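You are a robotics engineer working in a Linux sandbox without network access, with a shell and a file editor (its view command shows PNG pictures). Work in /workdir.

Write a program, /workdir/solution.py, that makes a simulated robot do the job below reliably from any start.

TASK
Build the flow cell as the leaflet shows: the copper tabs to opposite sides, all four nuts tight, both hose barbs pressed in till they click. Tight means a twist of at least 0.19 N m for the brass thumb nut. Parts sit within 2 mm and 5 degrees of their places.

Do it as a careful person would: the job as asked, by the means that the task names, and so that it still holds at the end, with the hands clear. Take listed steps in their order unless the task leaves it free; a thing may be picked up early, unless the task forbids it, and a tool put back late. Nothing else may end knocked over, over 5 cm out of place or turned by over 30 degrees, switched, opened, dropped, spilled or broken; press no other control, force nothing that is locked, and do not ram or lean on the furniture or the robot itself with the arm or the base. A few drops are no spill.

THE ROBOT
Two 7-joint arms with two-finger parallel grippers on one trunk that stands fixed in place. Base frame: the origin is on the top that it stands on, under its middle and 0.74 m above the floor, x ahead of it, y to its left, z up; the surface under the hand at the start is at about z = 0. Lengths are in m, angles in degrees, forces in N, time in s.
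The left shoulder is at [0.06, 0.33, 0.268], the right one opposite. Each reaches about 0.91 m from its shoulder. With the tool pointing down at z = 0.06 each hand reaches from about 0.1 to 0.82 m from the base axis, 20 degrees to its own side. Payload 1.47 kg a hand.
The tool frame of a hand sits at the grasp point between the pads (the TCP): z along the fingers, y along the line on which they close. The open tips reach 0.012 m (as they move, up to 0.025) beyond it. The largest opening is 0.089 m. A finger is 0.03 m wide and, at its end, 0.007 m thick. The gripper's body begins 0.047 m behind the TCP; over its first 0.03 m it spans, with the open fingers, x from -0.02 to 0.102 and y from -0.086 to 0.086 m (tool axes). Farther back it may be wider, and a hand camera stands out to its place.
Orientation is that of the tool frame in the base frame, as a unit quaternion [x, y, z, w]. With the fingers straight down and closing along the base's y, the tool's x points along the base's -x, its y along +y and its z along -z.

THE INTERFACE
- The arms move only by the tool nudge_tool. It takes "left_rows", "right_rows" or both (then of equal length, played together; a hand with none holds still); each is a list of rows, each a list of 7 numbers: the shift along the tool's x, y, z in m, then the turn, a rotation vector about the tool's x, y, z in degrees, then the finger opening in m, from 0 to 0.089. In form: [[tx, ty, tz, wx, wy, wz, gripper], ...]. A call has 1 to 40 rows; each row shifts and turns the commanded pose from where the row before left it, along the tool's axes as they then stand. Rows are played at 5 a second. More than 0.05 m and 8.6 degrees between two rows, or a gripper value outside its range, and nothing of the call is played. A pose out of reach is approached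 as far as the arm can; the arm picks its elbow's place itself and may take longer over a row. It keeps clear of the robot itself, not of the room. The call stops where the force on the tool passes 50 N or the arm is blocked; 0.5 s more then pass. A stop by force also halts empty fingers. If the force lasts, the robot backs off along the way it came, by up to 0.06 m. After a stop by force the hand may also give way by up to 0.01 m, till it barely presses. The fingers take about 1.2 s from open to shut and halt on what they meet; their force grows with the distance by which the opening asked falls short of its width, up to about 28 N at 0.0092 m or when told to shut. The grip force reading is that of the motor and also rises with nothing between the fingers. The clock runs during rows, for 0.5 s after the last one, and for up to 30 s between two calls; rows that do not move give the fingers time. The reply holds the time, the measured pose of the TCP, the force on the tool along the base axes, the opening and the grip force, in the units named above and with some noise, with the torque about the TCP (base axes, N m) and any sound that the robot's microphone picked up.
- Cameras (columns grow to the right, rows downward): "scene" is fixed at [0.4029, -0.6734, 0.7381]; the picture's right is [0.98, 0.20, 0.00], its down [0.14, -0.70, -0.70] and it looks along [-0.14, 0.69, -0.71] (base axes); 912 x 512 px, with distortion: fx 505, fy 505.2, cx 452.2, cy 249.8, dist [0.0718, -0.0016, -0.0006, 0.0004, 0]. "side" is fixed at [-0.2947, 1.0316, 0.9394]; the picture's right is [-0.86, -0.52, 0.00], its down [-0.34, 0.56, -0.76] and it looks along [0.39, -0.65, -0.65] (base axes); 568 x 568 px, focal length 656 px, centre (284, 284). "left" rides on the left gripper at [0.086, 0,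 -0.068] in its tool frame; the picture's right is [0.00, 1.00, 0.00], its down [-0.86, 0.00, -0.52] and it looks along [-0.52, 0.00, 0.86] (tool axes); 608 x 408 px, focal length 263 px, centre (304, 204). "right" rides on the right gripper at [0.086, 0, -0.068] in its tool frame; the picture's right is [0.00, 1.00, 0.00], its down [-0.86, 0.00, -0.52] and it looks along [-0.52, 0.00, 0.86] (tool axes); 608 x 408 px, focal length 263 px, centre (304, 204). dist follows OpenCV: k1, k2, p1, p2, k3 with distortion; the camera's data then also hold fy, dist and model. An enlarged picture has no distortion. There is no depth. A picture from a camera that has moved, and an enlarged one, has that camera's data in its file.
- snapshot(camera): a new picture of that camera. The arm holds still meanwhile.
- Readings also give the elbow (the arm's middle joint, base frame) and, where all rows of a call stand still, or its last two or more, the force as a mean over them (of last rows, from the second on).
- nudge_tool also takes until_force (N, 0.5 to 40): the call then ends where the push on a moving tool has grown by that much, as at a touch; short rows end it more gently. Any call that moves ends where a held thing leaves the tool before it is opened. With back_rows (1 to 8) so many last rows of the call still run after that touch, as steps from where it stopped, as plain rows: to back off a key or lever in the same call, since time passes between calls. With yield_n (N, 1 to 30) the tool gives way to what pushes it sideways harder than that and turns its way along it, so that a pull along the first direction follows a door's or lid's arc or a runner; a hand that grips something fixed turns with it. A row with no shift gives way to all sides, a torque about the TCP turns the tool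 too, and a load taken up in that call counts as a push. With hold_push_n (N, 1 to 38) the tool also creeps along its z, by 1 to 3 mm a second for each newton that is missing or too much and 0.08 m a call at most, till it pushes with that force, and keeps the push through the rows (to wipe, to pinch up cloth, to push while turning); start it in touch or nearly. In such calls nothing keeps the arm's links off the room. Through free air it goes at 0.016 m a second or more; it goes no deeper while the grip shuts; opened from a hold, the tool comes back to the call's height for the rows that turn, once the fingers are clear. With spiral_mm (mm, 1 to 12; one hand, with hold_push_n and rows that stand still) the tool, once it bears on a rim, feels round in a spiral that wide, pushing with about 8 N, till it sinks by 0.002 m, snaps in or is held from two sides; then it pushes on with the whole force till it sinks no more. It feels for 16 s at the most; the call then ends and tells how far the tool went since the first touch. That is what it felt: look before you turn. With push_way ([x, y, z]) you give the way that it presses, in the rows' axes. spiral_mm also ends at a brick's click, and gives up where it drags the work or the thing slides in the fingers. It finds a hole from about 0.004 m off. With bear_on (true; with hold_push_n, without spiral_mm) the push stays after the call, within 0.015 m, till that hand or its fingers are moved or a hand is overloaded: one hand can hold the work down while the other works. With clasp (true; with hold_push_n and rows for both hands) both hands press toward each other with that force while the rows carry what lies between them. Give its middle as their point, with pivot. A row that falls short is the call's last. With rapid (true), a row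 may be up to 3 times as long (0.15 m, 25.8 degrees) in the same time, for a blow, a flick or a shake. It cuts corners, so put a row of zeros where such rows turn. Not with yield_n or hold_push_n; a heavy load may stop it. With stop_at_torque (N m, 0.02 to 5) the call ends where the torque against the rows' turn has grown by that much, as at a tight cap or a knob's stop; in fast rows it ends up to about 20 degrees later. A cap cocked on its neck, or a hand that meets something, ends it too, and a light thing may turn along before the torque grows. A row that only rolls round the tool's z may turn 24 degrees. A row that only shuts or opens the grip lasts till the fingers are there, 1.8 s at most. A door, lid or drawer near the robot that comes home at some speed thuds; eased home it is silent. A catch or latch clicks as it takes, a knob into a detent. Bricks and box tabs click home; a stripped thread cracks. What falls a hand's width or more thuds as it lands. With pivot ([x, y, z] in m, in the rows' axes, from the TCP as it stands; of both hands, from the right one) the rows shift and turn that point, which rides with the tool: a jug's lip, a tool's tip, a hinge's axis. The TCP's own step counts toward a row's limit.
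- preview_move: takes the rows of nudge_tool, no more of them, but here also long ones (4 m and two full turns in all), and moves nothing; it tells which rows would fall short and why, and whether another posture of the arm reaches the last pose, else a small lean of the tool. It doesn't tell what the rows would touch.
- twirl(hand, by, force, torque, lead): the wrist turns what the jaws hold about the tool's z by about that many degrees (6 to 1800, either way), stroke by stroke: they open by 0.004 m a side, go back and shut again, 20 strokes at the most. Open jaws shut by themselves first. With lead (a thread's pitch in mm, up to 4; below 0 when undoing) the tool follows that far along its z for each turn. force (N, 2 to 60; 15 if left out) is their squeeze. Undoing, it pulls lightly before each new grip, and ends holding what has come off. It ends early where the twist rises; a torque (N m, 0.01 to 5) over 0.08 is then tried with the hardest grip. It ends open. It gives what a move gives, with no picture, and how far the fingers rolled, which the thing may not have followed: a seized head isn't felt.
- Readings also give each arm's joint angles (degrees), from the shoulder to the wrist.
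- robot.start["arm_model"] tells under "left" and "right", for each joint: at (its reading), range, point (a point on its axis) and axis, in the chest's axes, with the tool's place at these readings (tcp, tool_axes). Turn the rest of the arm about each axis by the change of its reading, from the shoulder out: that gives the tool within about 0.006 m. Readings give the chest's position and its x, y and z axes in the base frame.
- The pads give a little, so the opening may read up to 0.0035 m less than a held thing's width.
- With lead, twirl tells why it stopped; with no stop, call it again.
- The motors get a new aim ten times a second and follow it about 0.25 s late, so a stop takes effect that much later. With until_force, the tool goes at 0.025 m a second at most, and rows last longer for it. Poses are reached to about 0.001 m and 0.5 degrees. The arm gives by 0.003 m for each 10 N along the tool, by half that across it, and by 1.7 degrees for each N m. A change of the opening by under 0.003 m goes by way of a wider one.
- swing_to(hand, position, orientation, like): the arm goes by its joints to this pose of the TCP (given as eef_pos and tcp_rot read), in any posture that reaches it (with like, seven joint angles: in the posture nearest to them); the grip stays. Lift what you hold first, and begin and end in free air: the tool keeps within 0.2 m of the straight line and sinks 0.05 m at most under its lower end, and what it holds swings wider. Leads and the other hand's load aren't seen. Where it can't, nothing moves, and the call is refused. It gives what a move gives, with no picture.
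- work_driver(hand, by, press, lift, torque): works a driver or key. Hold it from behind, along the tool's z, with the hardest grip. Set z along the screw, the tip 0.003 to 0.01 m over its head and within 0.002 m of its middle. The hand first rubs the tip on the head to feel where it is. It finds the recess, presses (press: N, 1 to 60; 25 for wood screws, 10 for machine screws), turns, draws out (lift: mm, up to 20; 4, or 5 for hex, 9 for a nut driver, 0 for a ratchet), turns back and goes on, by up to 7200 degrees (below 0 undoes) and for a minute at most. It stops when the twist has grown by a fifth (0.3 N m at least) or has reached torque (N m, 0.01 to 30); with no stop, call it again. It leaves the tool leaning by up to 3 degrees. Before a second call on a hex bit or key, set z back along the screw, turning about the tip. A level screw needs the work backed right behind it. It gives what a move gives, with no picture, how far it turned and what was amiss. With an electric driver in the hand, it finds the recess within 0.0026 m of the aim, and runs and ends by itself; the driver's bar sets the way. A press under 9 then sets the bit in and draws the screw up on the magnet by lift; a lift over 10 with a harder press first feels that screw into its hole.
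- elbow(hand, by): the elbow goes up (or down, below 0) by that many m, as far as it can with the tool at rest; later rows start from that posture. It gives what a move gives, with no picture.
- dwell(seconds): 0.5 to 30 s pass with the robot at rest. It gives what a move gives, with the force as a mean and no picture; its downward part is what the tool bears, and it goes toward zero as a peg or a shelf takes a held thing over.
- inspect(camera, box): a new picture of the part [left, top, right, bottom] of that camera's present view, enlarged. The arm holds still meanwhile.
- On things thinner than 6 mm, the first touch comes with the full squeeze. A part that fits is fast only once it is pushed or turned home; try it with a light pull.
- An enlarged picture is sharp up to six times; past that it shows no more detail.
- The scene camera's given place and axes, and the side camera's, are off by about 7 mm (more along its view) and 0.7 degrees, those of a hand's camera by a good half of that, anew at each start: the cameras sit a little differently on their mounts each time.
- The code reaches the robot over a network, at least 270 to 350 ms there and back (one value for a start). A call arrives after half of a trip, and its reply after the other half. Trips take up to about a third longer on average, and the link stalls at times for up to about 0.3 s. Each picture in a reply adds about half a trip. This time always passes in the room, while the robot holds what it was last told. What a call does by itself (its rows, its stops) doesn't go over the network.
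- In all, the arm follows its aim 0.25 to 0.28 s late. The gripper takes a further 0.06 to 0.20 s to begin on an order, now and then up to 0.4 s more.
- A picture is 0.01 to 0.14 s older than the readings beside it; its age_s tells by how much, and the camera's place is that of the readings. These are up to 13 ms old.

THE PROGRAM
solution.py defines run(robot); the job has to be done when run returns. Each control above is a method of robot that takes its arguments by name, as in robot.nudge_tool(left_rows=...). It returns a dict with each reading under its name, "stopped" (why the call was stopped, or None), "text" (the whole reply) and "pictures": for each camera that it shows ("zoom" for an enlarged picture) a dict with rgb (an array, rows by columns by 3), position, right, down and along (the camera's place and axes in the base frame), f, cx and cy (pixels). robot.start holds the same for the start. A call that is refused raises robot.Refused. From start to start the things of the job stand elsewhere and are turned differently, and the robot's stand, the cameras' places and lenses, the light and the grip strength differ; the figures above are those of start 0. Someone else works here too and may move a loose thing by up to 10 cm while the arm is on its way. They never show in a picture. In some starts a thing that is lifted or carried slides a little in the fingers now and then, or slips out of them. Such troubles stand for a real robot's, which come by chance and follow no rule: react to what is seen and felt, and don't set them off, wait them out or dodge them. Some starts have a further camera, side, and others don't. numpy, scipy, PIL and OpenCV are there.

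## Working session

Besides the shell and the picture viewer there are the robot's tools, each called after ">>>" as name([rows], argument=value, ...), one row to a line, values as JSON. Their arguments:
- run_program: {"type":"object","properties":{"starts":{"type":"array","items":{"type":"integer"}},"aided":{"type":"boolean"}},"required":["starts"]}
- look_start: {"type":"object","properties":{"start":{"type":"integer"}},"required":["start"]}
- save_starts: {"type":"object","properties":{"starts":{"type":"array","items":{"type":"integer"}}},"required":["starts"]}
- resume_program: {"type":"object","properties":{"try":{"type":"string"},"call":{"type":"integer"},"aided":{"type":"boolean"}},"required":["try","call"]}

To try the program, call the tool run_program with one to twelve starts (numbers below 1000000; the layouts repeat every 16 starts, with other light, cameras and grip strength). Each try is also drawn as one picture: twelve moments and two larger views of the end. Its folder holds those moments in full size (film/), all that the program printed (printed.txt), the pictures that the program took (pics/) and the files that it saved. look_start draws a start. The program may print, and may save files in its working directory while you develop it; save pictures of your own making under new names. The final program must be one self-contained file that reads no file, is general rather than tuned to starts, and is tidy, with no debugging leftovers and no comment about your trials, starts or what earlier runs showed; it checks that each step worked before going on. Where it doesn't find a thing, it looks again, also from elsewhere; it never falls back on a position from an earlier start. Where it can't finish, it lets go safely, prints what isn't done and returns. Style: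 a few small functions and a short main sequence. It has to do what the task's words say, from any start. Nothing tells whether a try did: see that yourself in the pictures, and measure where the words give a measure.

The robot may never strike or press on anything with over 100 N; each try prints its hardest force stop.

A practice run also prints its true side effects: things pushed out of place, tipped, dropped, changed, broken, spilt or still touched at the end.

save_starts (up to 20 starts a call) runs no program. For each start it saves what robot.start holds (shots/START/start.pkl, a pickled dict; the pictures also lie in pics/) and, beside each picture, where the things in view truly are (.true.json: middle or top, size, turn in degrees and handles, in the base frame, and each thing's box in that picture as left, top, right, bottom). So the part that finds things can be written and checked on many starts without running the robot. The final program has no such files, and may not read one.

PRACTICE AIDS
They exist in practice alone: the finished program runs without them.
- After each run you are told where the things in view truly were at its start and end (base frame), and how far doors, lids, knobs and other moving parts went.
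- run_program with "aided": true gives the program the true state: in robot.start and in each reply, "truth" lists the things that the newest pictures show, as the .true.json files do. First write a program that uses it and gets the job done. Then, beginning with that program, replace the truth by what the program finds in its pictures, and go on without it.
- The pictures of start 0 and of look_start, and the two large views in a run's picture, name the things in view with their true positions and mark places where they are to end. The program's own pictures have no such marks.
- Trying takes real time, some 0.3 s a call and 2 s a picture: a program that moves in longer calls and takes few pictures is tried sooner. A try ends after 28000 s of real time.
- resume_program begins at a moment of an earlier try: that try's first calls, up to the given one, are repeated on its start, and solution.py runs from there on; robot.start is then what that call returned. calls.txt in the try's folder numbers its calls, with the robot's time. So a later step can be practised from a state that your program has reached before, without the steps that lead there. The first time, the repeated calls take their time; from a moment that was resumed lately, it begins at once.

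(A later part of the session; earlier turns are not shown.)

```bash
cd /workdir && cat src/e_bench.py
```

```text
# ---------------------------------------------------------------- what is known of the bench

GRIPS = {'collector': (.052, -.002), 'graphite': (.052, .004), 'gasket': (.052, -.002),
         'membrane': (.052, -.0015), 'insulator': (.052, -.001), 'end plate': (.034, .0135),
         'washer': (.016, .001), 'nut': (.0256, .0075), 'barb': (.014, .011)}
PLAY, EMPTY, NUT_UP, NUT_DOWN = .01, .001, .0886, .0825
WHOLE_BENCH = level((.36, .05), (.42, 1), CELL)
Grip = namedtuple('Grip', 'cost pose width final')


class Thing:
    """A part, with the low things round it that the fingers should avoid, and what was tried on it so far."""

    def __init__(self, kind, pose):
        self.kind, self.pose, self.snags = kind, pose, np.zeros((0, 3))
        self.failures, self.holders, self.dropped = [], [], False

    @property
    def middle(self):
        return self.pose.out(middle(self.kind))

    @property
    def cloud(self):
        return self.pose.out(cloud(self.kind))

    def coincides(self, pose):
        return apart(self.pose, pose) < (.015 if self.kind in ROUND else .04)

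    def gap(self, points):
        """How far points are from it, seen from above."""
        return np.linalg.norm(self.cloud[:, :2] - points[..., None, :2], axis=-1).min(-1)


def grasp(kind, spin, lean=0, slide=0):
    """The tool's pose in the frame of a part that it holds."""
    width, height = GRIPS[kind]
    R = down(spin, lean)
    pad = np.array([-.01 * np.sign(np.round(R[2, 0], 3)), 0, tip(width)])
    return Pose([slide, 0, height + .005 * abs(R[2, 0])] - R @ pad, R)


def plain_grips(kind):
    """The grips across a part's width; with the final ones it may be put in at once."""
    spins = range(0, 360, 15 if kind in ROUND else 180)
    slides = (0, .012, -.012, .024, -.024) if SOLIDS[kind][0, 2] == .044 else (0,)
    return [Grip(abs(lean) / 10 + 60 * abs(slide), grasp(kind, spin, lean, slide), GRIPS[kind][0], abs(lean) < 30 or kind not in ('washer', 'nut'))
            for lean, spin, slide in product((0, 15, -15, 30, -30, 45, -45), spins, slides)]


def odd_grips(thing):
    """Grips on what stands up of a part that lies askew, just to get it out and to right it."""
    points, size, below, grips = skin(thing.kind)[0], SOLIDS[thing.kind][0, 2], -thing.pose.R[2], []
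    slides, depths = ((0, .009, -.009), (size + .002, size - .002)) if thing.kind in ROUND else ((0, .018, -.018, .036, -.036), (.012, .007))
    for across, lean, slide, depth in product((Y, -Y, Z, -Z), (0, 22, -22, 45, -45), slides, depths):
        if abs(below @ across) < .8:
            sideways = unit(np.cross(across, below))
            R = np.c_[sideways, across, np.cross(sideways, across)] @ rot('y', lean)
            band = (points @ R)[np.abs(points @ R[:, 0] - slide) < .012]
            end = band[:, 2].min(initial=1) + depth
            between = band[band[:, 2] < end, 1]
            if len(between) > 2:
                width = np.ptp(between) + .0006
                pose = Pose(middle(thing.kind) + R @ [slide, between.min() + np.ptp(between) / 2, end - tip(width)], R)
                if R[2, 2] < .8 and width < OPEN - PLAY and (thing.pose @ pose).out(corners(fingers(width)))[:, 2].min() > 0:
                    grips.append(Grip(5 + 2 * R[2, 2] + abs(lean) / 60 + 30 * abs(slide) + 200 * (depths[0] - depth), pose, width, False))
    return grips


def backed(pose, by):
    return pose @ Pose(-by * Z)


def clearance(pose, prisms, points):
    """How far some prisms that ride on the tool stay from points."""
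    near = points[np.linalg.norm((points - pose.p)[:, :2], axis=1) < .26]
    return distance(prisms, pose.into(near)).min(initial=.15)


def by_cost(items):
    return sorted(items, key=lambda item: item[0])


class Bench:
    """The hands, the things round them, and the ways between these."""

    def __init__(self, robot):
        self.hands, self.able, self.busy = [Hand(robot, 'left'), Hand(robot, 'right')], [], None
        self.base, self.built, self.loose, self.absent, self.wanted = None, [], [], [], []
        self.tall = self.vacant = np.zeros((0, 3))
        self.load, self.grip, self.held, self.surveys, self.wall = None, None, None, 0, np.inf

    def things(self, but=None):
        return [thing for thing in (self.base, *self.built, *self.loose) if thing and thing is not but]

    def obstacles(self, but=None):
        return np.concatenate([self.tall, *[thing.cloud for thing in self.things(but)]])

    def covers(self, near=None):
        """What stands on the base and may hide things; for a part, the base and its neighbours too."""
        things = self.built + ([self.base, *self.loose] if near else [])
        return [(thing.pose, SOLIDS[thing.kind]) for thing in things
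                if not near or thing is not near and apart(thing.pose, near.pose) < .15]

    def move_base(self, pose):
        before, pose = self.base.pose.inverse(), Pose(pose.p * [1, 1, 0], rot('z', pose.yaw))
        for thing in self.built:
            thing.pose = pose @ before @ thing.pose
        self.base.pose = pose

    def plausible(self, kind, pose, but=None):
        """If a thing may lie somewhere: not in a place that something else is known to take."""
        for thing in self.things(but):
            if thing in self.loose and thing.kind == kind and thing.coincides(pose):
                return False
            if thing.kind == 'base':
                in_the_way = pose.p[2] < .012
            else:
                in_the_way = kind in ROUND and (thing in self.loose or thing.kind in ROUND) and thing.middle[2] > pose.p[2] - .007
            if in_the_way and thing.gap(pose.p) < .007:
                return False
        return np.linalg.norm(self.tall[:, :2] - pose.p[:2], axis=1).min(initial=1) > .01

    def park(self, hand):
        bearing = 65 * hand.side
        self.travel(hand, Pose(hand.shoulder + rot('z', bearing) @ [.32, 0, .08], down(bearing + 180)), alone=False)

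    def way(self, hand, goal):
        """A route to goal that keeps off the wall and goes over what stands on the bench; a load is carried low."""
        points, body, route = self.obstacles(self.load), gripper(hand.width), hand.route(goal)
        if self.load:
            load = self.held.out(corners(SOLIDS[self.load.kind]))
            body = np.r_[body, mm(disc(1000 * np.hypot(*load.T[:2]).max() + 10, -47, 1000 * load[:, 2].max()))]
        for i, pose in enumerate(route[1:-1], 1):
            pose += (min(0, self.wall - .02 - pose.out(corners(body))[:, 0].max()), 0, .055 - pose.out(load)[:, 2].min() if self.load else 0)
            while pose.p[2] < .36 and clearance(pose, body, points) < .015:
                pose += .01 * Z
            route[i] = pose
        heights = np.pad([pose.p[2] for pose in route], 1)
        return [Pose([*pose.p[:2], heights[i:i + 3].max()], pose.R) for i, pose in enumerate(route)] + [goal]

    def travel(self, hand, goal, *then, alone=True):
        """Takes a hand through free air to goal, in a posture from which it can go on to further poses."""
        if alone and self.busy is not hand:
            self.park(self.hands[hand is self.hands[0]])
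            self.busy = hand
        if hand.elbow[2] < .42:
            hand.call('elbow', hand.aim, hand=hand.name, by=.2)
        postures = hand.postures((goal, *then)[-1])[0]
        others = [posture for posture in postures if np.abs(posture - postures[0]).max() > 90]
        twisted = not self.load and len(postures) > 0 and bool(abs(hand.joints[4]) > 100 > abs(postures[0][4]))
        for posture in [None][twisted:] + list(postures[:1]) + others[:1]:
            if posture is not None:
                hand.shift(*self.way(hand, hand.tucked(hand.aim)))
                if hand.pose.p[2] > .19:
                    with suppress(Refusal):
                        hand.swing(hand.tucked(goal), posture)
            route = self.way(hand, goal)
            hindrance = hand.hindrance(route[0], *route[-2:0:-4][::-1], goal, *then)
            if not hindrance:
                return hand.shift(*route)
            if 'no clear posture' in hindrance:
                break
        raise Refusal(f'the {hand.name} hand finds no way')

    def free(self, hand, pose, width, points, gap):
        """If the gripper has room at a pose."""
        shape = gripper(width)
        posts = [(arm.shoulder, .068 if arm is hand else .14) for arm in self.hands] + [(.268 * Z, .05)]
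        body = pose.out(corners(shape[6:]))
        return (all(clearance(pose, shape, top + np.arange(-.26, .08, .02)[:, None] * Z) > room for top, room in posts)
                and body[:, 2].min() > .015 and body[:, 0].max() < self.wall - .01 and clearance(pose, shape, points) > gap)

    def viewpoint(self, hand, target, slant, reach, taken=(), aside=0):
        """A handy tool pose for a look at target, if it can be from another side than those taken."""
        points, found = self.obstacles(), []
        screens = points[(points[:, 2] > target[2] + .025) & (np.linalg.norm(points - target, axis=1) < reach)]
        for yaw in range(0, 360, 20):
            pose = hand.facing(target + rot('z', yaw) @ Y * aside, yaw, slant, reach)
            cost = hand.strain(pose)
            if cost < 3 and self.free(hand, pose, OPEN, points, .02):
                off_line = np.linalg.norm(np.cross(screens - target, unit((pose @ hand.mount).p - target)), axis=1)
                cost += 2 * (off_line.min(initial=1) < .02) + abs(wrap(pose.yaw - hand.pose.yaw)) / 200
                found.append((cost - min([70] + [abs(wrap(pose.yaw - other.yaw)) for other in taken]) / 15, pose))
        if not found:
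            raise Trouble(f'the {hand.name} hand has no place to look from')
        return by_cost(found)[0][1]

    def effort(self, hand, tool, width, points):
        """How awkward it is to let go of a load with the tool at a pose."""
        strain = hand.strain(tool, tool + .07 * Z)
        if strain > 4 or not self.free(hand, tool + .002 * Z, width + .006, points, .001):
            return np.inf
        return strain + 100 * max(.006 - clearance(tool, gripper(width + .006), points), 0)

    def delivery(self, hand, thing, held, target):
        """Of the poses that a held part may be given at target, the handiest, with its cost."""
        points = self.obstacles(thing)
        points = points[points[:, 2] > target.p[2] + .004]
        spins = range(0, 360, 20 if thing.kind in ROUND else 360 if thing.kind == 'collector' else 180)
        poses = [target @ Pose(R=rot('z', spin)) for spin in spins]
        return by_cost([(self.effort(hand, pose @ held.inverse(), GRIPS[thing.kind][0], points), pose) for pose in poses])[0]

    def plan(self, thing, target):
        """The best way to take a thing up: a hand and a grip."""
        points, deliveries, best = self.obstacles(thing), {}, (30, None, None)
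        for grip, hand in product(by_cost(plain_grips(thing.kind) + odd_grips(thing)), self.able):
            tool, width = thing.pose @ grip.pose, grip.width + PLAY
            cost = grip.cost + (tool.tilt / 40) ** 2 + .4 * (hand is not self.busy) + .6 * thing.holders.count(hand)
            cost += sum(.4 + 4 * (np.linalg.norm(turn_of(R.T @ tool.R)) < .5) for other, R in thing.failures if other is hand)
            if cost > best[0] or tool.R[2, 2] > -.5:
                continue
            cost += hand.strain(tool, backed(tool, .07))
            if cost > best[0] or not self.free(hand, tool, width, points, -.002):
                continue
            key = hand, round(grip.pose.R[2, 0], 2) if thing.kind in ROUND else id(grip)
            if target and grip.final and key not in deliveries:
                deliveries[key] = self.delivery(hand, thing, grip.pose.inverse(), target)[0]
            gap = clearance(tool, gripper(width), np.r_[points, thing.snags])
            cost += 150 * max(.008 - gap, 0) + 2 * (gap < 0) + (min(deliveries.get(key, 0), 5) if grip.final else 4)
            best = by_cost([best, (cost, hand, grip)])[0]
        return best[1:]
```

```bash
cd /workdir && cat src/f_steps.py src/g_main.py
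```

```text
# ---------------------------------------------------------------- looking

SWEEPS = {'left': ((90, (.1, .3, .5, .7, .9)), (-90, (.4, .2, 0))), 'right': ((-90, (-.2, -.4, -.6)), (90, (-.3, -.1, .1)))}


def survey(bench):
    """Takes pictures along the whole bench, each time from other places, and maps what is free of it."""
    offset, views = ((.36, 0, 0), (.31, -.06, 0), (.4, .05, 0))[bench.surveys % 3], []
    bench.surveys += 1
    for hand in sorted(bench.hands, key=lambda hand: hand is not bench.busy):
        hand.grip, own = OPEN, []
        for yaw, places in SWEEPS[hand.name]:
            for y in places:
                with suppress(Trouble):
                    bench.travel(hand, hand.facing(offset + y * Y, yaw, 41, .48))
                    own.append(hand.look())
        if own:
            hand.lens.tint = np.median(np.concatenate([view.bench_samples() for view in own]), 0)[:2]
        views += own
    chart(bench, views)
    return views


def chart(bench, views):
    """Notes where the wall and big things stand and where the bench top is vacant."""
    heights, top = bulky(views, WHOLE_BENCH), overlay(views, WHOLE_BENCH, 'bench') > .6
    bench.wall = WHOLE_BENCH[top.sum(1) * CELL > .25, 0, 0].max(initial=.6)
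    bench.tall = (WHOLE_BENCH + heights[..., None] * Z)[::4, ::4][heights[::4, ::4] > 0]
    room = cv2.distanceTransform(np.uint8(top), cv2.DIST_L2, 5) * CELL
    bench.vacant = WHOLE_BENCH[::8, ::8][room[::8, ::8] > .06]
    note('wall', bench.wall)  #D


def calibrate(bench, hand):
    """Looks at the base from several sides: tells where it is, and how the hand's camera sits."""
    views, places, pose = [], [], bench.base.pose
    for slant, reach, aside in ((36, .22, .07), (48, .25, 0), (36, .22, -.07), (26, .2, 0), (40, .21, 0)):
        with suppress(Trouble):
            places.append(bench.viewpoint(hand, pose.p + .04 * Z, slant, reach, places, aside))
    if len(places) < 4:
        return
    for place in sorted(places, key=lambda place: wrap(place.yaw - hand.bearing(place))):
        with suppress(Trouble):
            bench.travel(hand, place)
            views.append(hand.look(bench.base.cloud))
    for reaches in ((.01, .008, .006, .005, .004), (.004, .003, .003, .002), FINE, FINE):
        pose, share = fit('base', pose, views, FLAT, reaches, lens=hand.lens)
    note('calibrated', hand.name, len(views), pose, share, hand.lens.error.p * 1e3, np.degrees(turn_of(hand.lens.error.R)) * 10)  #D
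    dump('calib', views=views, start=bench.base.pose)  #D
    if share > .6 and len(views) > 3:
        bench.base.pose = pose
        bench.able.append(hand)
    else:
        hand.lens.error = Pose()


def find_base(bench):
    """Finds the base, with its x axis to the robot's left, and calibrates the cameras on it."""
    for _ in range(3):
        views = survey(bench)
        bench.base = None
        for pose in [pose for _, pose in spot('base', views, WHOLE_BENCH, (0,)) if bench.plausible('base', pose)][:2]:
            bench.base = Thing('base', pose)
            for hand in sorted(bench.hands, key=lambda hand: hand is not bench.busy):
                calibrate(bench, hand)
            if bench.able:
                return views
    raise Trouble('the base is not found')


def list_parts(bench, views):
    """Lists the parts that are still wanted where the views show them."""
    chart(bench, views)
    bench.loose = []
    for kind in sorted(set(bench.wanted), key=lambda kind: (kind in ROUND, kind)):
        found = []
        for score, pose in spot(kind, views, WHOLE_BENCH):
            doubts = sum(thing.kind == kind and thing.coincides(pose) for thing in bench.absent)
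            found.append((-score * .4 ** (doubts + (apart(pose, bench.base.pose) > .65)), pose))
        for cost, pose in by_cost(found):
            if sum(thing.kind == kind for thing in bench.loose) < bench.wanted.count(kind) and bench.plausible(kind, pose):
                bench.loose.append(Thing(kind, pose))
                note('listed', kind, pose, -cost)  #D


def guess(bench, thing, views, expected):
    """Where wide views show a thing that was expected somewhere; three or more also show one that lies askew."""
    centre = expected.out(middle(thing.kind))
    if len(views) > 2:
        found = [pose for _, pose in hunt(thing.kind, views, bench.things(thing), centre)]
    else:
        spots = spot(thing.kind, views, level(centre[:2], (.16, .16), CELL), np.arange(0, .1 if expected.p[2] > .023 else .02, .013))
        found = [pose for _, pose in by_cost([(score * (3 * apart(pose, expected) - 1), pose) for score, pose in spots])]
    note('sighted', thing.kind, found[:3])  #D
    return next((pose for pose in found if bench.plausible(thing.kind, pose, thing)), expected)


def locate(bench, hand, thing):
    """Looks at a thing from two sides or more, and follows it if it was moved; tells if it was made out."""
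    hand.grip, expected, places, wide, close = OPEN, thing.pose, [], [], []
    kinds = ('washer', 'barb') if thing.kind in ('washer', 'barb') else (thing.kind,)
    for count in (1, 2, 3, 4):
        places.append(bench.viewpoint(hand, thing.middle, 42, .27, places))
        bench.travel(hand, places[-1])
        wide.append(hand.look())
        thing.pose = guess(bench, thing, wide, expected)
        close.append(hand.look(thing.cloud))
        if count > 1:
            dump(thing.kind, wide=wide, close=close, rough=thing.pose, expected=expected, covers=bench.covers(thing), known=[[t.kind, t.pose] for t in bench.things(thing)])  #D
            views = [near if near.inside(near.project(thing.cloud)).mean() > .7 else far for near, far in zip(close, wide)][-3:]
            fits = [(*estimate(kind, thing.pose, wide[-3:], views, bench.covers(thing), count > 2), kind) for kind in kinds]
            pose, share, kind = max(fits, key=share_of)
            note('measured', fits)  #D
            for view in views: sketch(kind, view, [(kind, pose)], bench.covers(thing))  #D
            if share > .7 - .08 * (kind == 'barb') - .05 * (count > 2):
                break
    if share > .45:
        thing.kind, thing.pose, thing.snags = kind, pose, np.r_[thing.snags, clutter(wide, kind, pose)]
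    return share > .45


def measure(bench, thing, target=None):
    """Measures a loose part with the hand that is likely to take it."""
    listed = Thing(thing.kind, thing.pose)
    hand = bench.plan(thing, target)[0] or min(bench.able, key=lambda hand: abs(apart(Pose(hand.shoulder), thing.pose) - .4))
    if not locate(bench, hand, thing):
        bench.loose = [other for other in bench.loose if other is not thing and not (thing.dropped and other.kind == thing.kind)]
        bench.absent.append(listed)
        raise Trouble('it is not where it seemed to be')
    if thing.kind != listed.kind:
        raise Trouble(f'what was taken for it is a {thing.kind}')


def follow_base(bench):
    """Finds the base again, by what lies on top."""
    top = [thing for thing in (bench.base, *bench.built) if thing.kind not in ROUND][-1]
    before = top.pose
    try:
        found, after = locate(bench, bench.busy, top), top.pose
    finally:
        top.pose = before
    if found:
        turn = wrap(2 * (after.yaw - before.yaw)) / 2
        bench.move_base(Pose(after.p, rot('z', turn) @ before.R) @ before.inverse() @ bench.base.pose)


def sight_cell(bench, hand, thing):
    """Measures the cell anew, and a part on or over it; tells if that part was made out."""
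    mark = next((other for other in bench.built if other.kind == 'end plate'), bench.base)
    view = hand.look(np.r_[thing.cloud, mark.cloud])
    covers = [(other.pose, SOLIDS[other.kind]) for other in {*bench.built, thing} - {mark}]
    dump('cell', view=view, base=bench.base.pose, kind=thing.kind, pose=thing.pose, covers=covers, held=thing is bench.load)  #D
    pose, share = polish(mark.kind, mark.pose, [view], covers, 8, NEAR)
    note('mark', pose, share)  #D
    if share < (.3 if thing.kind == 'end plate' else .45):
        sketch('lost' + thing.kind, view, [(mark.kind, pose)])  #D
        raise Astray('the base is not made out')
    place, held = bench.base.pose.inverse() @ thing.pose, thing is bench.load
    bench.move_base(pose @ mark.pose.inverse() @ bench.base.pose)
    thing.pose = thing.pose if held else bench.base.pose @ place
    give = UPRIGHT if thing.kind in ROUND and not held else FREE / 10
    pose, share = polish(thing.kind, thing.pose, [view], bench.covers(thing), 16, give)
    if thing.kind in ROUND and held and abs(pose.p[2] - thing.pose.p[2]) < .003:
        pose = fit(thing.kind, Pose([*pose.p[:2], thing.pose.p[2]], pose.R), [view], LEVEL, (.003, .002, *FINE))[0]
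    note('cell', thing.kind, bench.base.pose.inverse() @ pose, share, 'world', pose, 'moved', np.linalg.norm(pose.p - thing.pose.p) * 1e3)  #D
    sketch('cell' + thing.kind, view, [(thing.kind, pose), (mark.kind, mark.pose)])  #D
    if share > .5:
        thing.pose = levelled(pose)
    return share > .5


# ---------------------------------------------------------------- handling

def lower(hand, goal, force=4):
    """Goes to goal by touch, the last of the way slowly; tells how far before it the hand was stopped."""
    if np.linalg.norm(goal.p - hand.aim.p) < .008 or not hand.move(backed(goal, .005), step=.004, until_force=force):
        hand.move(goal, step=.001, until_force=force)
    return (goal.p - hand.pose.p) @ goal.R[:, 2]


def approach(bench, thing, target):
    """Brings a hand over a measured thing, ready to grip it; gives that hand and its grip."""
    for _ in range(6):
        hand, grip = bench.plan(thing, target)
        if not hand:
            break
        hand.grip, tool = grip.width + PLAY, thing.pose @ grip.pose
        thing.failures.append((hand, tool.R))
        note('plan', hand.name, grip.cost, grip.pose, grip.width, grip.final, tool)  #D
        with suppress(Refusal):
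            bench.travel(hand, backed(tool, .075), tool)
            return hand, grip
    raise Trouble('no hand gets at it')


def take(bench, thing, target=None):
    """Grips a measured thing."""
    hand, grip = approach(bench, thing, target)
    tool, view = thing.pose @ grip.pose, hand.look(thing.cloud)
    pose, share = fit(thing.kind, thing.pose, [view], FREE / 30, covers=bench.covers(thing))
    note('hover', pose, share)  #D
    sketch('hover' + thing.kind, view, [(thing.kind, pose)], bench.covers(thing))  #D
    if grip.final and (share < .4 or apart(pose, thing.pose) > .003):
        thing.failures.pop()
        raise Trouble('it has moved')
    if thing.pose.tilt < 20:
        hand.shift(backed(tool, .024))
    early = lower(hand, tool)
    note('early', early * 1e3)  #D
    if early > .0035:
        thing.snags = np.r_[thing.snags, hand.pose.out([(0, side * (grip.width / 2 + .008), tip(grip.width) - .003) for side in (1, -1)])]
        raise Trouble('the fingers meet something beside it')
    if early > .001:
        hand.move(backed(hand.aim, .0005))
    hand.set_grip(0)
    if hand.width < EMPTY or abs(hand.width - grip.width) > (.004 if grip.final else .009):
        hand.set_grip(grip.width + PLAY)
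        raise Trouble('the fingers missed it')
    thing.failures.pop()
    thing.holders.append(hand)
    bench.load, bench.grip, thing.dropped = thing, grip, False
    bench.held = grip.pose.inverse() + hand.pose.into(tool.p) * [1, 0, 1]


def lift(bench):
    """Takes the load up, and off the studs if it is among them."""
    hand = bench.busy
    hand.shift(hand.aim + .01 * Z, step=.005)
    points = (hand.pose @ bench.held).out(corners(SOLIDS[bench.load.kind]))
    if bench.base.gap(points).min() < .01:
        hand.shift(hand.aim + max(.01, .112 - points[:, 2].min()) * Z, step=.015)
    else:
        hand.shift(backed(hand.aim, .03))


def release(bench, height=0):
    """Lets go of the load and takes the hand up."""
    hand, thing = bench.busy, bench.load
    thing.pose, thing.snags, bench.load = hand.pose @ bench.held, np.zeros((0, 3)), None
    hand.set_grip(bench.grip.width + .006)
    hand.shift(backed(hand.aim, .014), step=.005)
    hand.shift(hand.aim + max(.04, height - hand.aim.p[2]) * Z)


def laying(bench, place, yaw, limit):
    """The tool's pose that has the load on the bench top, as level as it gets with the tool tilted by limit at most."""
    R, kind = rot('z', yaw) @ bench.held.R.T, bench.load.kind
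    R = turned(unit(np.cross(R[:, 2], -Z)) * max(np.arccos(np.clip(-R[2, 2], -1, 1)) - np.radians(limit), 0)) @ R
    lowest = np.r_[bench.held.out(skin(kind)[0] + middle(kind)), corners(fingers(bench.grip.width))] @ R[2]
    return Pose(place - [*R[:2] @ bench.held.out(middle(kind)), lowest.min()], R)


def set_down(bench):
    """Puts the load on a vacant piece of the bench, near the base."""
    lift(bench)
    hand, thing, places, points = bench.busy, bench.load, bench.vacant, bench.obstacles(bench.load)
    for other in bench.things(thing):
        places = places[other.gap(places) > .06]
    cost = np.linalg.norm(places - bench.base.pose.p, axis=1) + .5 * np.linalg.norm(places - hand.pose.p, axis=1)
    cost += 3 * sum(np.maximum(.28 - np.linalg.norm((places - arm.shoulder)[:, :2], axis=1), 0) for arm in bench.hands)
    cost += 3 * np.maximum(.22 - places[:, 0], 0) + 3 * np.maximum(places[:, 0] - bench.base.pose.p[0] - .12, 0)
    for limit in (50, 30):
        tools = [(5 * cost[i], laying(bench, places[i], yaw, limit)) for i in np.argsort(cost)[:40:2] for yaw in range(0, 360, 30)]
        for effort, tool in by_cost([(far + bench.effort(hand, tool, bench.grip.width, points), tool) for far, tool in tools])[:15:5]:
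            note('set down', effort, tool)  #D
            if effort < np.inf:
                with suppress(Refusal):
                    bench.travel(hand, tool + .04 * Z, tool)
                    lower(hand, tool + -.003 * Z)
                    return release(bench)
    raise Trouble('there is no room to put it down')


def tool_for(bench, seat, height):
    """The tool's pose that has the load over its seat at some height."""
    return bench.base.pose @ Pose([*seat.p[:2], height], seat.R) @ bench.held.inverse()


def load_height(bench):
    return (bench.busy.pose @ bench.held).p[2]


def line_up(bench):
    """Measures how the load sits in the fingers, and the cell under it."""
    hand, thing = bench.busy, bench.load
    thing.pose = hand.pose @ bench.held
    if hand.width < bench.grip.width - .006 or not sight_cell(bench, hand, thing):
        raise Trouble('it is no longer well held')
    bench.held = hand.pose.inverse() @ thing.pose


def enter(bench, seat, entry):
    """Brings the load over its pins or its hole, lines it up by sight and feels it in."""
    hand = bench.busy
    lift(bench)
    bench.travel(hand, tool_for(bench, seat, .112), tool_for(bench, seat, seat.p[2]))
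    line_up(bench)
    for radius in (.0025, .003, .004):
        if hand.move(tool_for(bench, seat, entry + .006), step=.01, until_force=6) and load_height(bench) > entry + .008:
            raise Trouble('something is in the way')
        line_up(bench)
        goal = tool_for(bench, seat, entry - .005)
        hand.shift(goal + .008 * Z)
        hand.move(goal, step=.001, until_force=8)
        note('entry', bench.base.pose.inverse() @ hand.pose @ bench.held)  #D
        if entry - .0035 < load_height(bench) < entry + .003:
            hand.rub(goal, radius)
            note('rubbed', bench.base.pose.inverse() @ hand.pose @ bench.held)  #D
        if load_height(bench) < entry - .003:
            return bench.move_base(bench.base.pose + (hand.pose.p - goal.p))
    raise Trouble('it does not go in')


def settle(bench, seat):
    """Lowers the load to its seat by touch, presses a barb till it clicks, works the end plate down, and lets go."""
    hand, thing, height = bench.busy, bench.load, seat.p[2]
    if load_height(bench) > height + .009:
        hand.move(tool_for(bench, seat, height + .005), step=.003, until_force=10)
    for force in (8, 14, 22, 30) if thing.kind == 'barb' else (5,):
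        hand.move(tool_for(bench, seat, height - .002 - force / 2500), step=.001, until_force=force)
        if hand.clicked:
            break
    note('seated', bench.base.pose.inverse() @ hand.pose @ bench.held, hand.clicked)  #D
    if thing.kind == 'end plate' or thing.kind != 'barb' and load_height(bench) > height + .003:
        hand.rub(tool_for(bench, seat, max(height - .0025, load_height(bench) - .005)), .003, 2.2 * (thing.kind not in ROUND))
        hand.move(tool_for(bench, seat, height - .003), step=.001, until_force=5)
        note('reseated', bench.base.pose.inverse() @ hand.pose @ bench.held)  #D
    if load_height(bench) > height + .005:
        raise Trouble('it does not go down')
    release(bench, .15)
    thing.pose = bench.base.pose @ seat


def excess(bench, thing, seat):
    """How far a measured thing stands above its seat at its worst corner; infinitely, if it is not over it."""
    pose, points = bench.base.pose.inverse() @ thing.pose, corners(SOLIDS[thing.kind][:1])
    turn = abs(wrap(pose.yaw - seat.yaw))
    turn = 0 if thing.kind in ROUND else turn if thing.kind == 'collector' else min(turn, 180 - turn)
    over = apart(pose, seat) < .0025 and pose.R[2, 2] > .996 and turn < 4 and pose.p[2] > seat.p[2] - .003
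    return (pose.out(points) - seat.out(points))[:, 2].max() if over else np.inf


def in_place(bench, thing, seat):
    slack = .001 + .0002 * len(thing.holders) if thing.kind == 'end plate' else .0028 if thing.kind in ROUND else .0018
    note('excess', excess(bench, thing, seat) * 1e3)  #D
    return excess(bench, thing, seat) < slack


def recover(bench):
    """After a mishap: puts down what is still held, and gets the hand clear."""
    hand, thing = bench.busy, bench.load
    if thing:
        with suppress(Trouble):
            hand.set_grip(0)
            if hand.width > EMPTY:
                return set_down(bench)
    if bench.load:
        with suppress(Trouble):
            hand.set_grip(0)
            if hand.width > EMPTY:
                lower(hand, hand.aim + -load_height(bench) * Z)
            release(bench)
        bench.load, thing.dropped, thing.pose = None, True, Pose([*thing.pose.p[:2], .035], rot('z', thing.pose.yaw))
    elif hand.pose.p[2] < .13:
        with suppress(Trouble):
            hand.shift(backed(hand.aim, .03), step=.01)
            hand.shift(hand.aim + .03 * Z)


def persist(bench, what, step, *arguments):
    """Repeats a step till it has worked."""
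    for _ in range(12):
        try:
            return step(bench, *arguments)
        except Trouble as trouble:
            print(f'{what}: {trouble}')
            note('TROUBLE', what, trouble)  #D
            recover(bench)
            if isinstance(trouble, Astray):
                with suppress(Trouble):
                    follow_base(bench)
    raise Trouble(f'{what} did not work')


def uncover(bench, thing):
    """Lays a graphite plate flat on the bench if it lies on other things; tells if it did."""
    if thing in bench.loose:
        measure(bench, thing)
        if thing.pose.tilt > 5 or thing.pose.p[2] > .005:
            take(bench, thing)
            set_down(bench)
            return True


def pick(bench, kind):
    """A loose part of some kind, first one that lies on top of others; looks round if none is known."""
    if not any(thing.kind == kind for thing in bench.loose):
        list_parts(bench, survey(bench))
    things = [thing for thing in bench.loose if thing.kind == kind]
    if not things:
        raise Trouble('none is in sight')
    return max(things, key=lambda thing: (thing.dropped, bench.base.gap(thing.middle) < .01, thing.pose.p[2] > .023))


def install(bench, kind, seat, entry):
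    """Fetches a part and puts it in its place."""
    thing = pick(bench, kind)
    note('====', kind, thing.pose)  #D
    measure(bench, thing, bench.base.pose @ seat)
    if kind == 'barb' or not in_place(bench, thing, seat):
        entered = seat.p[2] + excess(bench, thing, seat) < entry - .003
        take(bench, thing, bench.base.pose @ seat)
        effort, pose = bench.delivery(bench.busy, thing, bench.held, bench.base.pose @ seat)
        if not bench.grip.final or effort == np.inf:
            raise Trouble('it has to be gripped anew')
        facing = bench.base.pose.inverse() @ (Pose(pose.p, rot('z', thing.pose.yaw)) if entered else pose)
        if not entered:
            enter(bench, facing, entry)
        settle(bench, facing)
        if not (locate if kind == 'end plate' else sight_cell)(bench, bench.busy, thing) or not in_place(bench, thing, seat):
            raise Trouble('it is not seen in its place')
    thing.pose = bench.base.pose @ seat
    bench.loose.remove(thing)
    bench.wanted.remove(kind)
    bench.built.append(thing)


def nut_grip(bench, nut):
    """The hand and its tool's pose that turn a nut most easily."""
    ways, points = [], bench.obstacles(nut)
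    for hand in bench.able:
        tools = [nut.pose @ grasp('nut', spin) for spin in range(0, 360, 30)]
        strains = [min(hand.strain(tool), 6) for tool in tools]
        ways += [(strain + 2 * np.mean(strains) + .5 * (hand is not bench.busy), hand, tool)
                 for strain, tool in zip(strains, tools) if bench.free(hand, tool + .002 * Z, .036, points, 0)]
    if not ways:
        raise Trouble('no hand gets at it')
    return by_cost(ways)[0][1:]


def screw(bench, nut, torque):
    """Turns a nut down till its twist reaches torque; tells how far it turned."""
    hand, tool = nut_grip(bench, nut)
    hand.grip, rolled, place = .036, 0, bench.base.pose.into(nut.pose.p)
    bench.travel(hand, tool + .03 * Z, tool)
    if sight_cell(bench, hand, nut) and abs(nut.pose.p[2] - place[2]) > .002:
        place[2] = np.clip(nut.pose.p[2], NUT_DOWN, NUT_UP)
    for _ in range(5):
        nut.pose = bench.base.pose @ Pose(place)
        if lower(hand, Pose((nut.pose @ grasp('nut', 0)).p, down(hand.pose.yaw + 180))) > .003:
            raise Trouble('the fingers do not get round it')
        reply = hand.call('twirl', hand=hand.name, by=1500, lead=1, force=15, torque=torque)
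        hand.grip, rolled = .036, rolled + reply['fingers rolled']
        place[2] = nut.pose.p[2] = max(place[2] - reply['fingers rolled'] / 360e3, NUT_DOWN)
        if 'twist' in str(reply['stopped']) and place[2] < NUT_DOWN + .0035:
            hand.shift(hand.aim + .01 * Z, step=.005)
            hand.shift(hand.aim + .025 * Z)
            return rolled
    raise Trouble('it does not go down')
# ---------------------------------------------------------------- the job

def seat(height, place=(0, 0), yaw=0):
    return Pose(np.array([*place, height]) / 1000, rot('z', yaw))


PLATES = [('collector', seat(19), .069), ('graphite', seat(22), .069), ('gasket', seat(34), .069),
          ('membrane', seat(36.5), .069), ('gasket', seat(40.5), .069), ('graphite', seat(43), .069),
          ('collector', seat(55, yaw=180), .069), ('insulator', seat(58), .069), ('end plate', seat(63), .0945)]
WASHERS = [('washer', seat(75, stud), .0945) for stud in STUDS]
NUTS = [('nut', seat(1000 * NUT_UP, stud), .0945) for stud in STUDS]
BARBS = [('barb', seat(80.5, port), .089) for port in PORTS]
SNUG, TIGHT = .08, .26


def prepare(bench):
    """Finds the base and the parts, and takes the graphite plates off what they may cover."""
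    list_parts(bench, find_base(bench))
    plates = [thing for thing in bench.loose if thing.kind == 'graphite']
    if any([persist(bench, 'uncovering the parts', uncover, plate) for plate in plates]):
        list_parts(bench, survey(bench))


def tighten(bench):
    """Runs the nuts down, then tightens them crosswise till none turns any more."""
    nuts = [thing for thing in bench.built if thing.kind == 'nut']
    for torque in (SNUG, TIGHT, TIGHT, TIGHT):
        if max([persist(bench, 'turning a nut', screw, nut, torque) for nut in nuts]) < 90 and torque == TIGHT:
            break


def put_in(bench, parts):
    for part in parts:
        persist(bench, f'putting in the {part[0]}', install, *part)


def run(robot):
    robot = Logged(robot)  #D
    bench, tight = Bench(robot), False
    bench.wanted = [kind for kind, _, _ in PLATES + WASHERS + NUTS + BARBS]
    try:
        prepare(bench)
        put_in(bench, PLATES + WASHERS + NUTS)
        tighten(bench)
        tight = True
        put_in(bench, BARBS)
        print('The flow cell is built.')
    except Trouble as trouble:
        print(f'Stopped: {trouble}. Not put in: {", ".join(bench.wanted)}.' + ' The nuts are not tight.' * (not tight))
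    for hand in bench.hands:
        with suppress(Trouble):
            bench.park(hand)
```

```bash
cd /workdir; cat L.sh; for d in runs/025_start*; do echo "== $d"; grep -c . $d/log.txt; grep TROUBLE $d/log.txt | cut -c1-150 | head -40; done
```

```text
# L.sh DIR FROM TO [regex to drop] : compact log between two call numbers
awk -v a=$2 -v b=$3 '$1>=a && $1<=b' $1/log.txt | grep -v -E "${4:-^$}" | grep -v -E "^[0-9]+ [0-9]+s twirl " | sed -E "s/^([0-9]+) [0-9]+s +/\1 /; s/'stopped': 'stopped in row ([0-9]+)[^,]*FORCE'.*/STOP\1/; s/the twist at the wrist rose to the torque asked for/TWIST/; s/'by': 1500, 'lead': 1, 'force': 15, //; s/'until_force': /uf/; s/ would fall short: row [0-9, ]*//; s/ \(1 is at the shoulder\)//; s/ J +(\{|$)/ \1/; s/  +/ /g" | cut -c1-${W:-170}
== runs/025_start17
718
119 237s TROUBLE uncovering the parts the fingers meet something beside it
134 260s TROUBLE uncovering the parts the fingers meet something beside it
149 283s TROUBLE uncovering the parts the fingers meet something beside it
165 307s TROUBLE uncovering the parts the fingers meet something beside it
180 331s TROUBLE uncovering the parts the fingers meet something beside it
195 354s TROUBLE uncovering the parts the fingers meet something beside it
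517 937s TROUBLE putting in the insulator the left hand finds no way
635 1161s TROUBLE putting in the washer the right hand finds no way
640 1166s TROUBLE putting in the washer the right hand finds no way
645 1171s TROUBLE putting in the washer the right hand finds no way
650 1176s TROUBLE putting in the washer the right hand finds no way
655 1180s TROUBLE putting in the washer the right hand finds no way
660 1185s TROUBLE putting in the washer the right hand finds no way
665 1190s TROUBLE putting in the washer the right hand finds no way
670 1194s TROUBLE putting in the washer the right hand finds no way
675 1199s TROUBLE putting in the washer the right hand finds no way
680 1204s TROUBLE putting in the washer the right hand finds no way
685 1209s TROUBLE putting in the washer the right hand finds no way
690 1214s TROUBLE putting in the washer the right hand finds no way
== runs/025_start21
731
304 580s TROUBLE putting in the gasket it slipped out of the fingers
325 629s TROUBLE putting in the gasket it has to be gripped anew
368 716s TROUBLE putting in the gasket the base is not made out
406 804s TROUBLE putting in the gasket the base is not made out
453 891s TROUBLE putting in the gasket the base is not made out
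501 995s TROUBLE putting in the gasket the base is not made out
539 1068s TROUBLE putting in the gasket the base is not made out
585 1162s TROUBLE putting in the gasket the base is not made out
631 1254s TROUBLE putting in the gasket the base is not made out
677 1339s TROUBLE putting in the gasket the base is not made out
716 1406s TROUBLE putting in the gasket the base is not made out
764 1503s TROUBLE putting in the gasket the base is not made out
== runs/025_start22
614
529 964s TROUBLE putting in the end plate the base is not made out
640 1183s TROUBLE putting in the washer it is not where it seemed to be
648 1200s TROUBLE putting in the washer what was taken for it is a barb
652 1210s TROUBLE putting in the washer the right hand has no place to look from
652 1210s TROUBLE putting in the washer the right hand has no place to look from
652 1210s TROUBLE putting in the washer the right hand has no place to look from
652 1210s TROUBLE putting in the washer the right hand has no place to look from
652 1210s TROUBLE putting in the washer the right hand has no place to look from
652 1210s TROUBLE putting in the washer the right hand has no place to look from
652 1210s TROUBLE putting in the washer the right hand has no place to look from
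652 1210s TROUBLE putting in the washer the right hand has no place to look from
652 1210s TROUBLE putting in the washer the right hand has no place to look from
652 1210s TROUBLE putting in the washer the right hand has no place to look from
== runs/025_start23
1010
== runs/025_start24
78
== runs/025_start25
1059
423 789s TROUBLE putting in the end plate the fingers missed it
439 812s TROUBLE putting in the end plate the fingers meet something beside it
461 845s TROUBLE putting in the end plate the base is not made out
628 1160s TROUBLE putting in the washer it has to be gripped anew
== runs/025_start26
1119
114 231s TROUBLE putting in the collector it slipped out of the fingers
153 296s TROUBLE putting in the collector the right hand finds no way
282 519s TROUBLE putting in the gasket the fingers meet something beside it
299 550s TROUBLE putting in the gasket it has to be gripped anew
560 1030s TROUBLE putting in the washer the fingers missed it
764 1402s TROUBLE putting in the nut it slipped out of the fingers
788 1441s TROUBLE putting in the nut it slipped out of the fingers
812 1476s TROUBLE putting in the nut it slipped out of the fingers
== runs/025_start28
284
128 242s TROUBLE putting in the collector it is not seen in its place
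154 290s TROUBLE putting in the graphite the fingers meet something beside it
169 317s TROUBLE putting in the graphite the fingers meet something beside it
188 347s TROUBLE putting in the graphite the fingers meet something beside it
205 378s TROUBLE putting in the graphite the fingers meet something beside it
220 403s TROUBLE putting in the graphite the fingers meet something beside it
237 434s TROUBLE putting in the graphite the fingers meet something beside it
252 458s TROUBLE putting in the graphite the fingers meet something beside it
267 483s TROUBLE putting in the graphite the fingers meet something beside it
282 510s TROUBLE putting in the graphite the fingers meet something beside it
297 535s TROUBLE putting in the graphite the fingers meet something beside it
299 538s TROUBLE putting in the graphite the right hand has no place to look from
301 542s TROUBLE putting in the graphite the right hand has no place to look from
== runs/025_start29
1199
208 405s TROUBLE putting in the graphite it slipped out of the fingers
229 451s TROUBLE putting in the graphite the fingers meet something beside it
245 478s TROUBLE putting in the graphite the fingers meet something beside it
262 508s TROUBLE putting in the graphite the fingers meet something beside it
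947 2510s TROUBLE putting in the barb it does not go in
993 2602s TROUBLE putting in the barb it does not go in
1039 2700s TROUBLE putting in the barb it does not go in
1093 2809s TROUBLE putting in the barb it is not seen in its place
== runs/025_start30
452
121 241s TROUBLE putting in the collector the left hand was stopped in row 27 (left hand): the force on the tool passed its limit at 50 N (the reading
155 300s TROUBLE putting in the collector the base is not made out
209 400s TROUBLE putting in the collector it is not seen in its place
216 409s TROUBLE putting in the collector the right hand finds no way
277 522s TROUBLE putting in the gasket it slipped out of the fingers
296 549s TROUBLE putting in the gasket the fingers meet something beside it
312 572s TROUBLE putting in the gasket the fingers meet something beside it
328 596s TROUBLE putting in the gasket the fingers meet something beside it
344 620s TROUBLE putting in the gasket the fingers meet something beside it
360 642s TROUBLE putting in the gasket the fingers meet something beside it
376 665s TROUBLE putting in the gasket the fingers meet something beside it
392 690s TROUBLE putting in the gasket the fingers meet something beside it
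409 714s TROUBLE putting in the gasket the fingers meet something beside it
425 740s TROUBLE putting in the gasket the fingers meet something beside it
443 773s TROUBLE putting in the gasket the fingers meet something beside it
461 800s TROUBLE putting in the gasket the fingers meet something beside it
== runs/025_start31
1375
583 1044s TROUBLE putting in the washer it does not go down
627 1132s TROUBLE putting in the washer it does not go down
848 1544s TROUBLE putting in the nut it is not where it seemed to be
907 1655s TROUBLE putting in the nut the fingers meet something beside it
925 1687s TROUBLE putting in the nut the fingers meet something beside it
956 1745s TROUBLE putting in the nut it slipped out of the fingers
1102 2668s TROUBLE putting in the barb the fingers missed it
1117 2693s TROUBLE putting in the barb what was taken for it is a washer
1179 2819s TROUBLE putting in the barb the fingers meet something beside it
1198 2859s TROUBLE putting in the barb the fingers meet something beside it
1208 2876s TROUBLE putting in the barb what was taken for it is a washer
1263 2965s TROUBLE putting in the barb what was taken for it is a washer
1317 3052s TROUBLE putting in the barb what was taken for it is a washer
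1371 3143s TROUBLE putting in the barb what was taken for it is a washer
1425 3230s TROUBLE putting in the barb what was taken for it is a washer
1479 3316s TROUBLE putting in the barb what was taken for it is a washer
1534 3410s TROUBLE putting in the barb what was taken for it is a washer
1593 3517s TROUBLE putting in the barb the fingers meet something beside it
== runs/025_start4
1021
310 595s TROUBLE putting in the gasket it slipped out of the fingers
550 1051s TROUBLE putting in the washer it is not seen in its place
590 1120s TROUBLE putting in the washer it is not seen in its place
681 1276s TROUBLE putting in the nut it slipped out of the fingers
```

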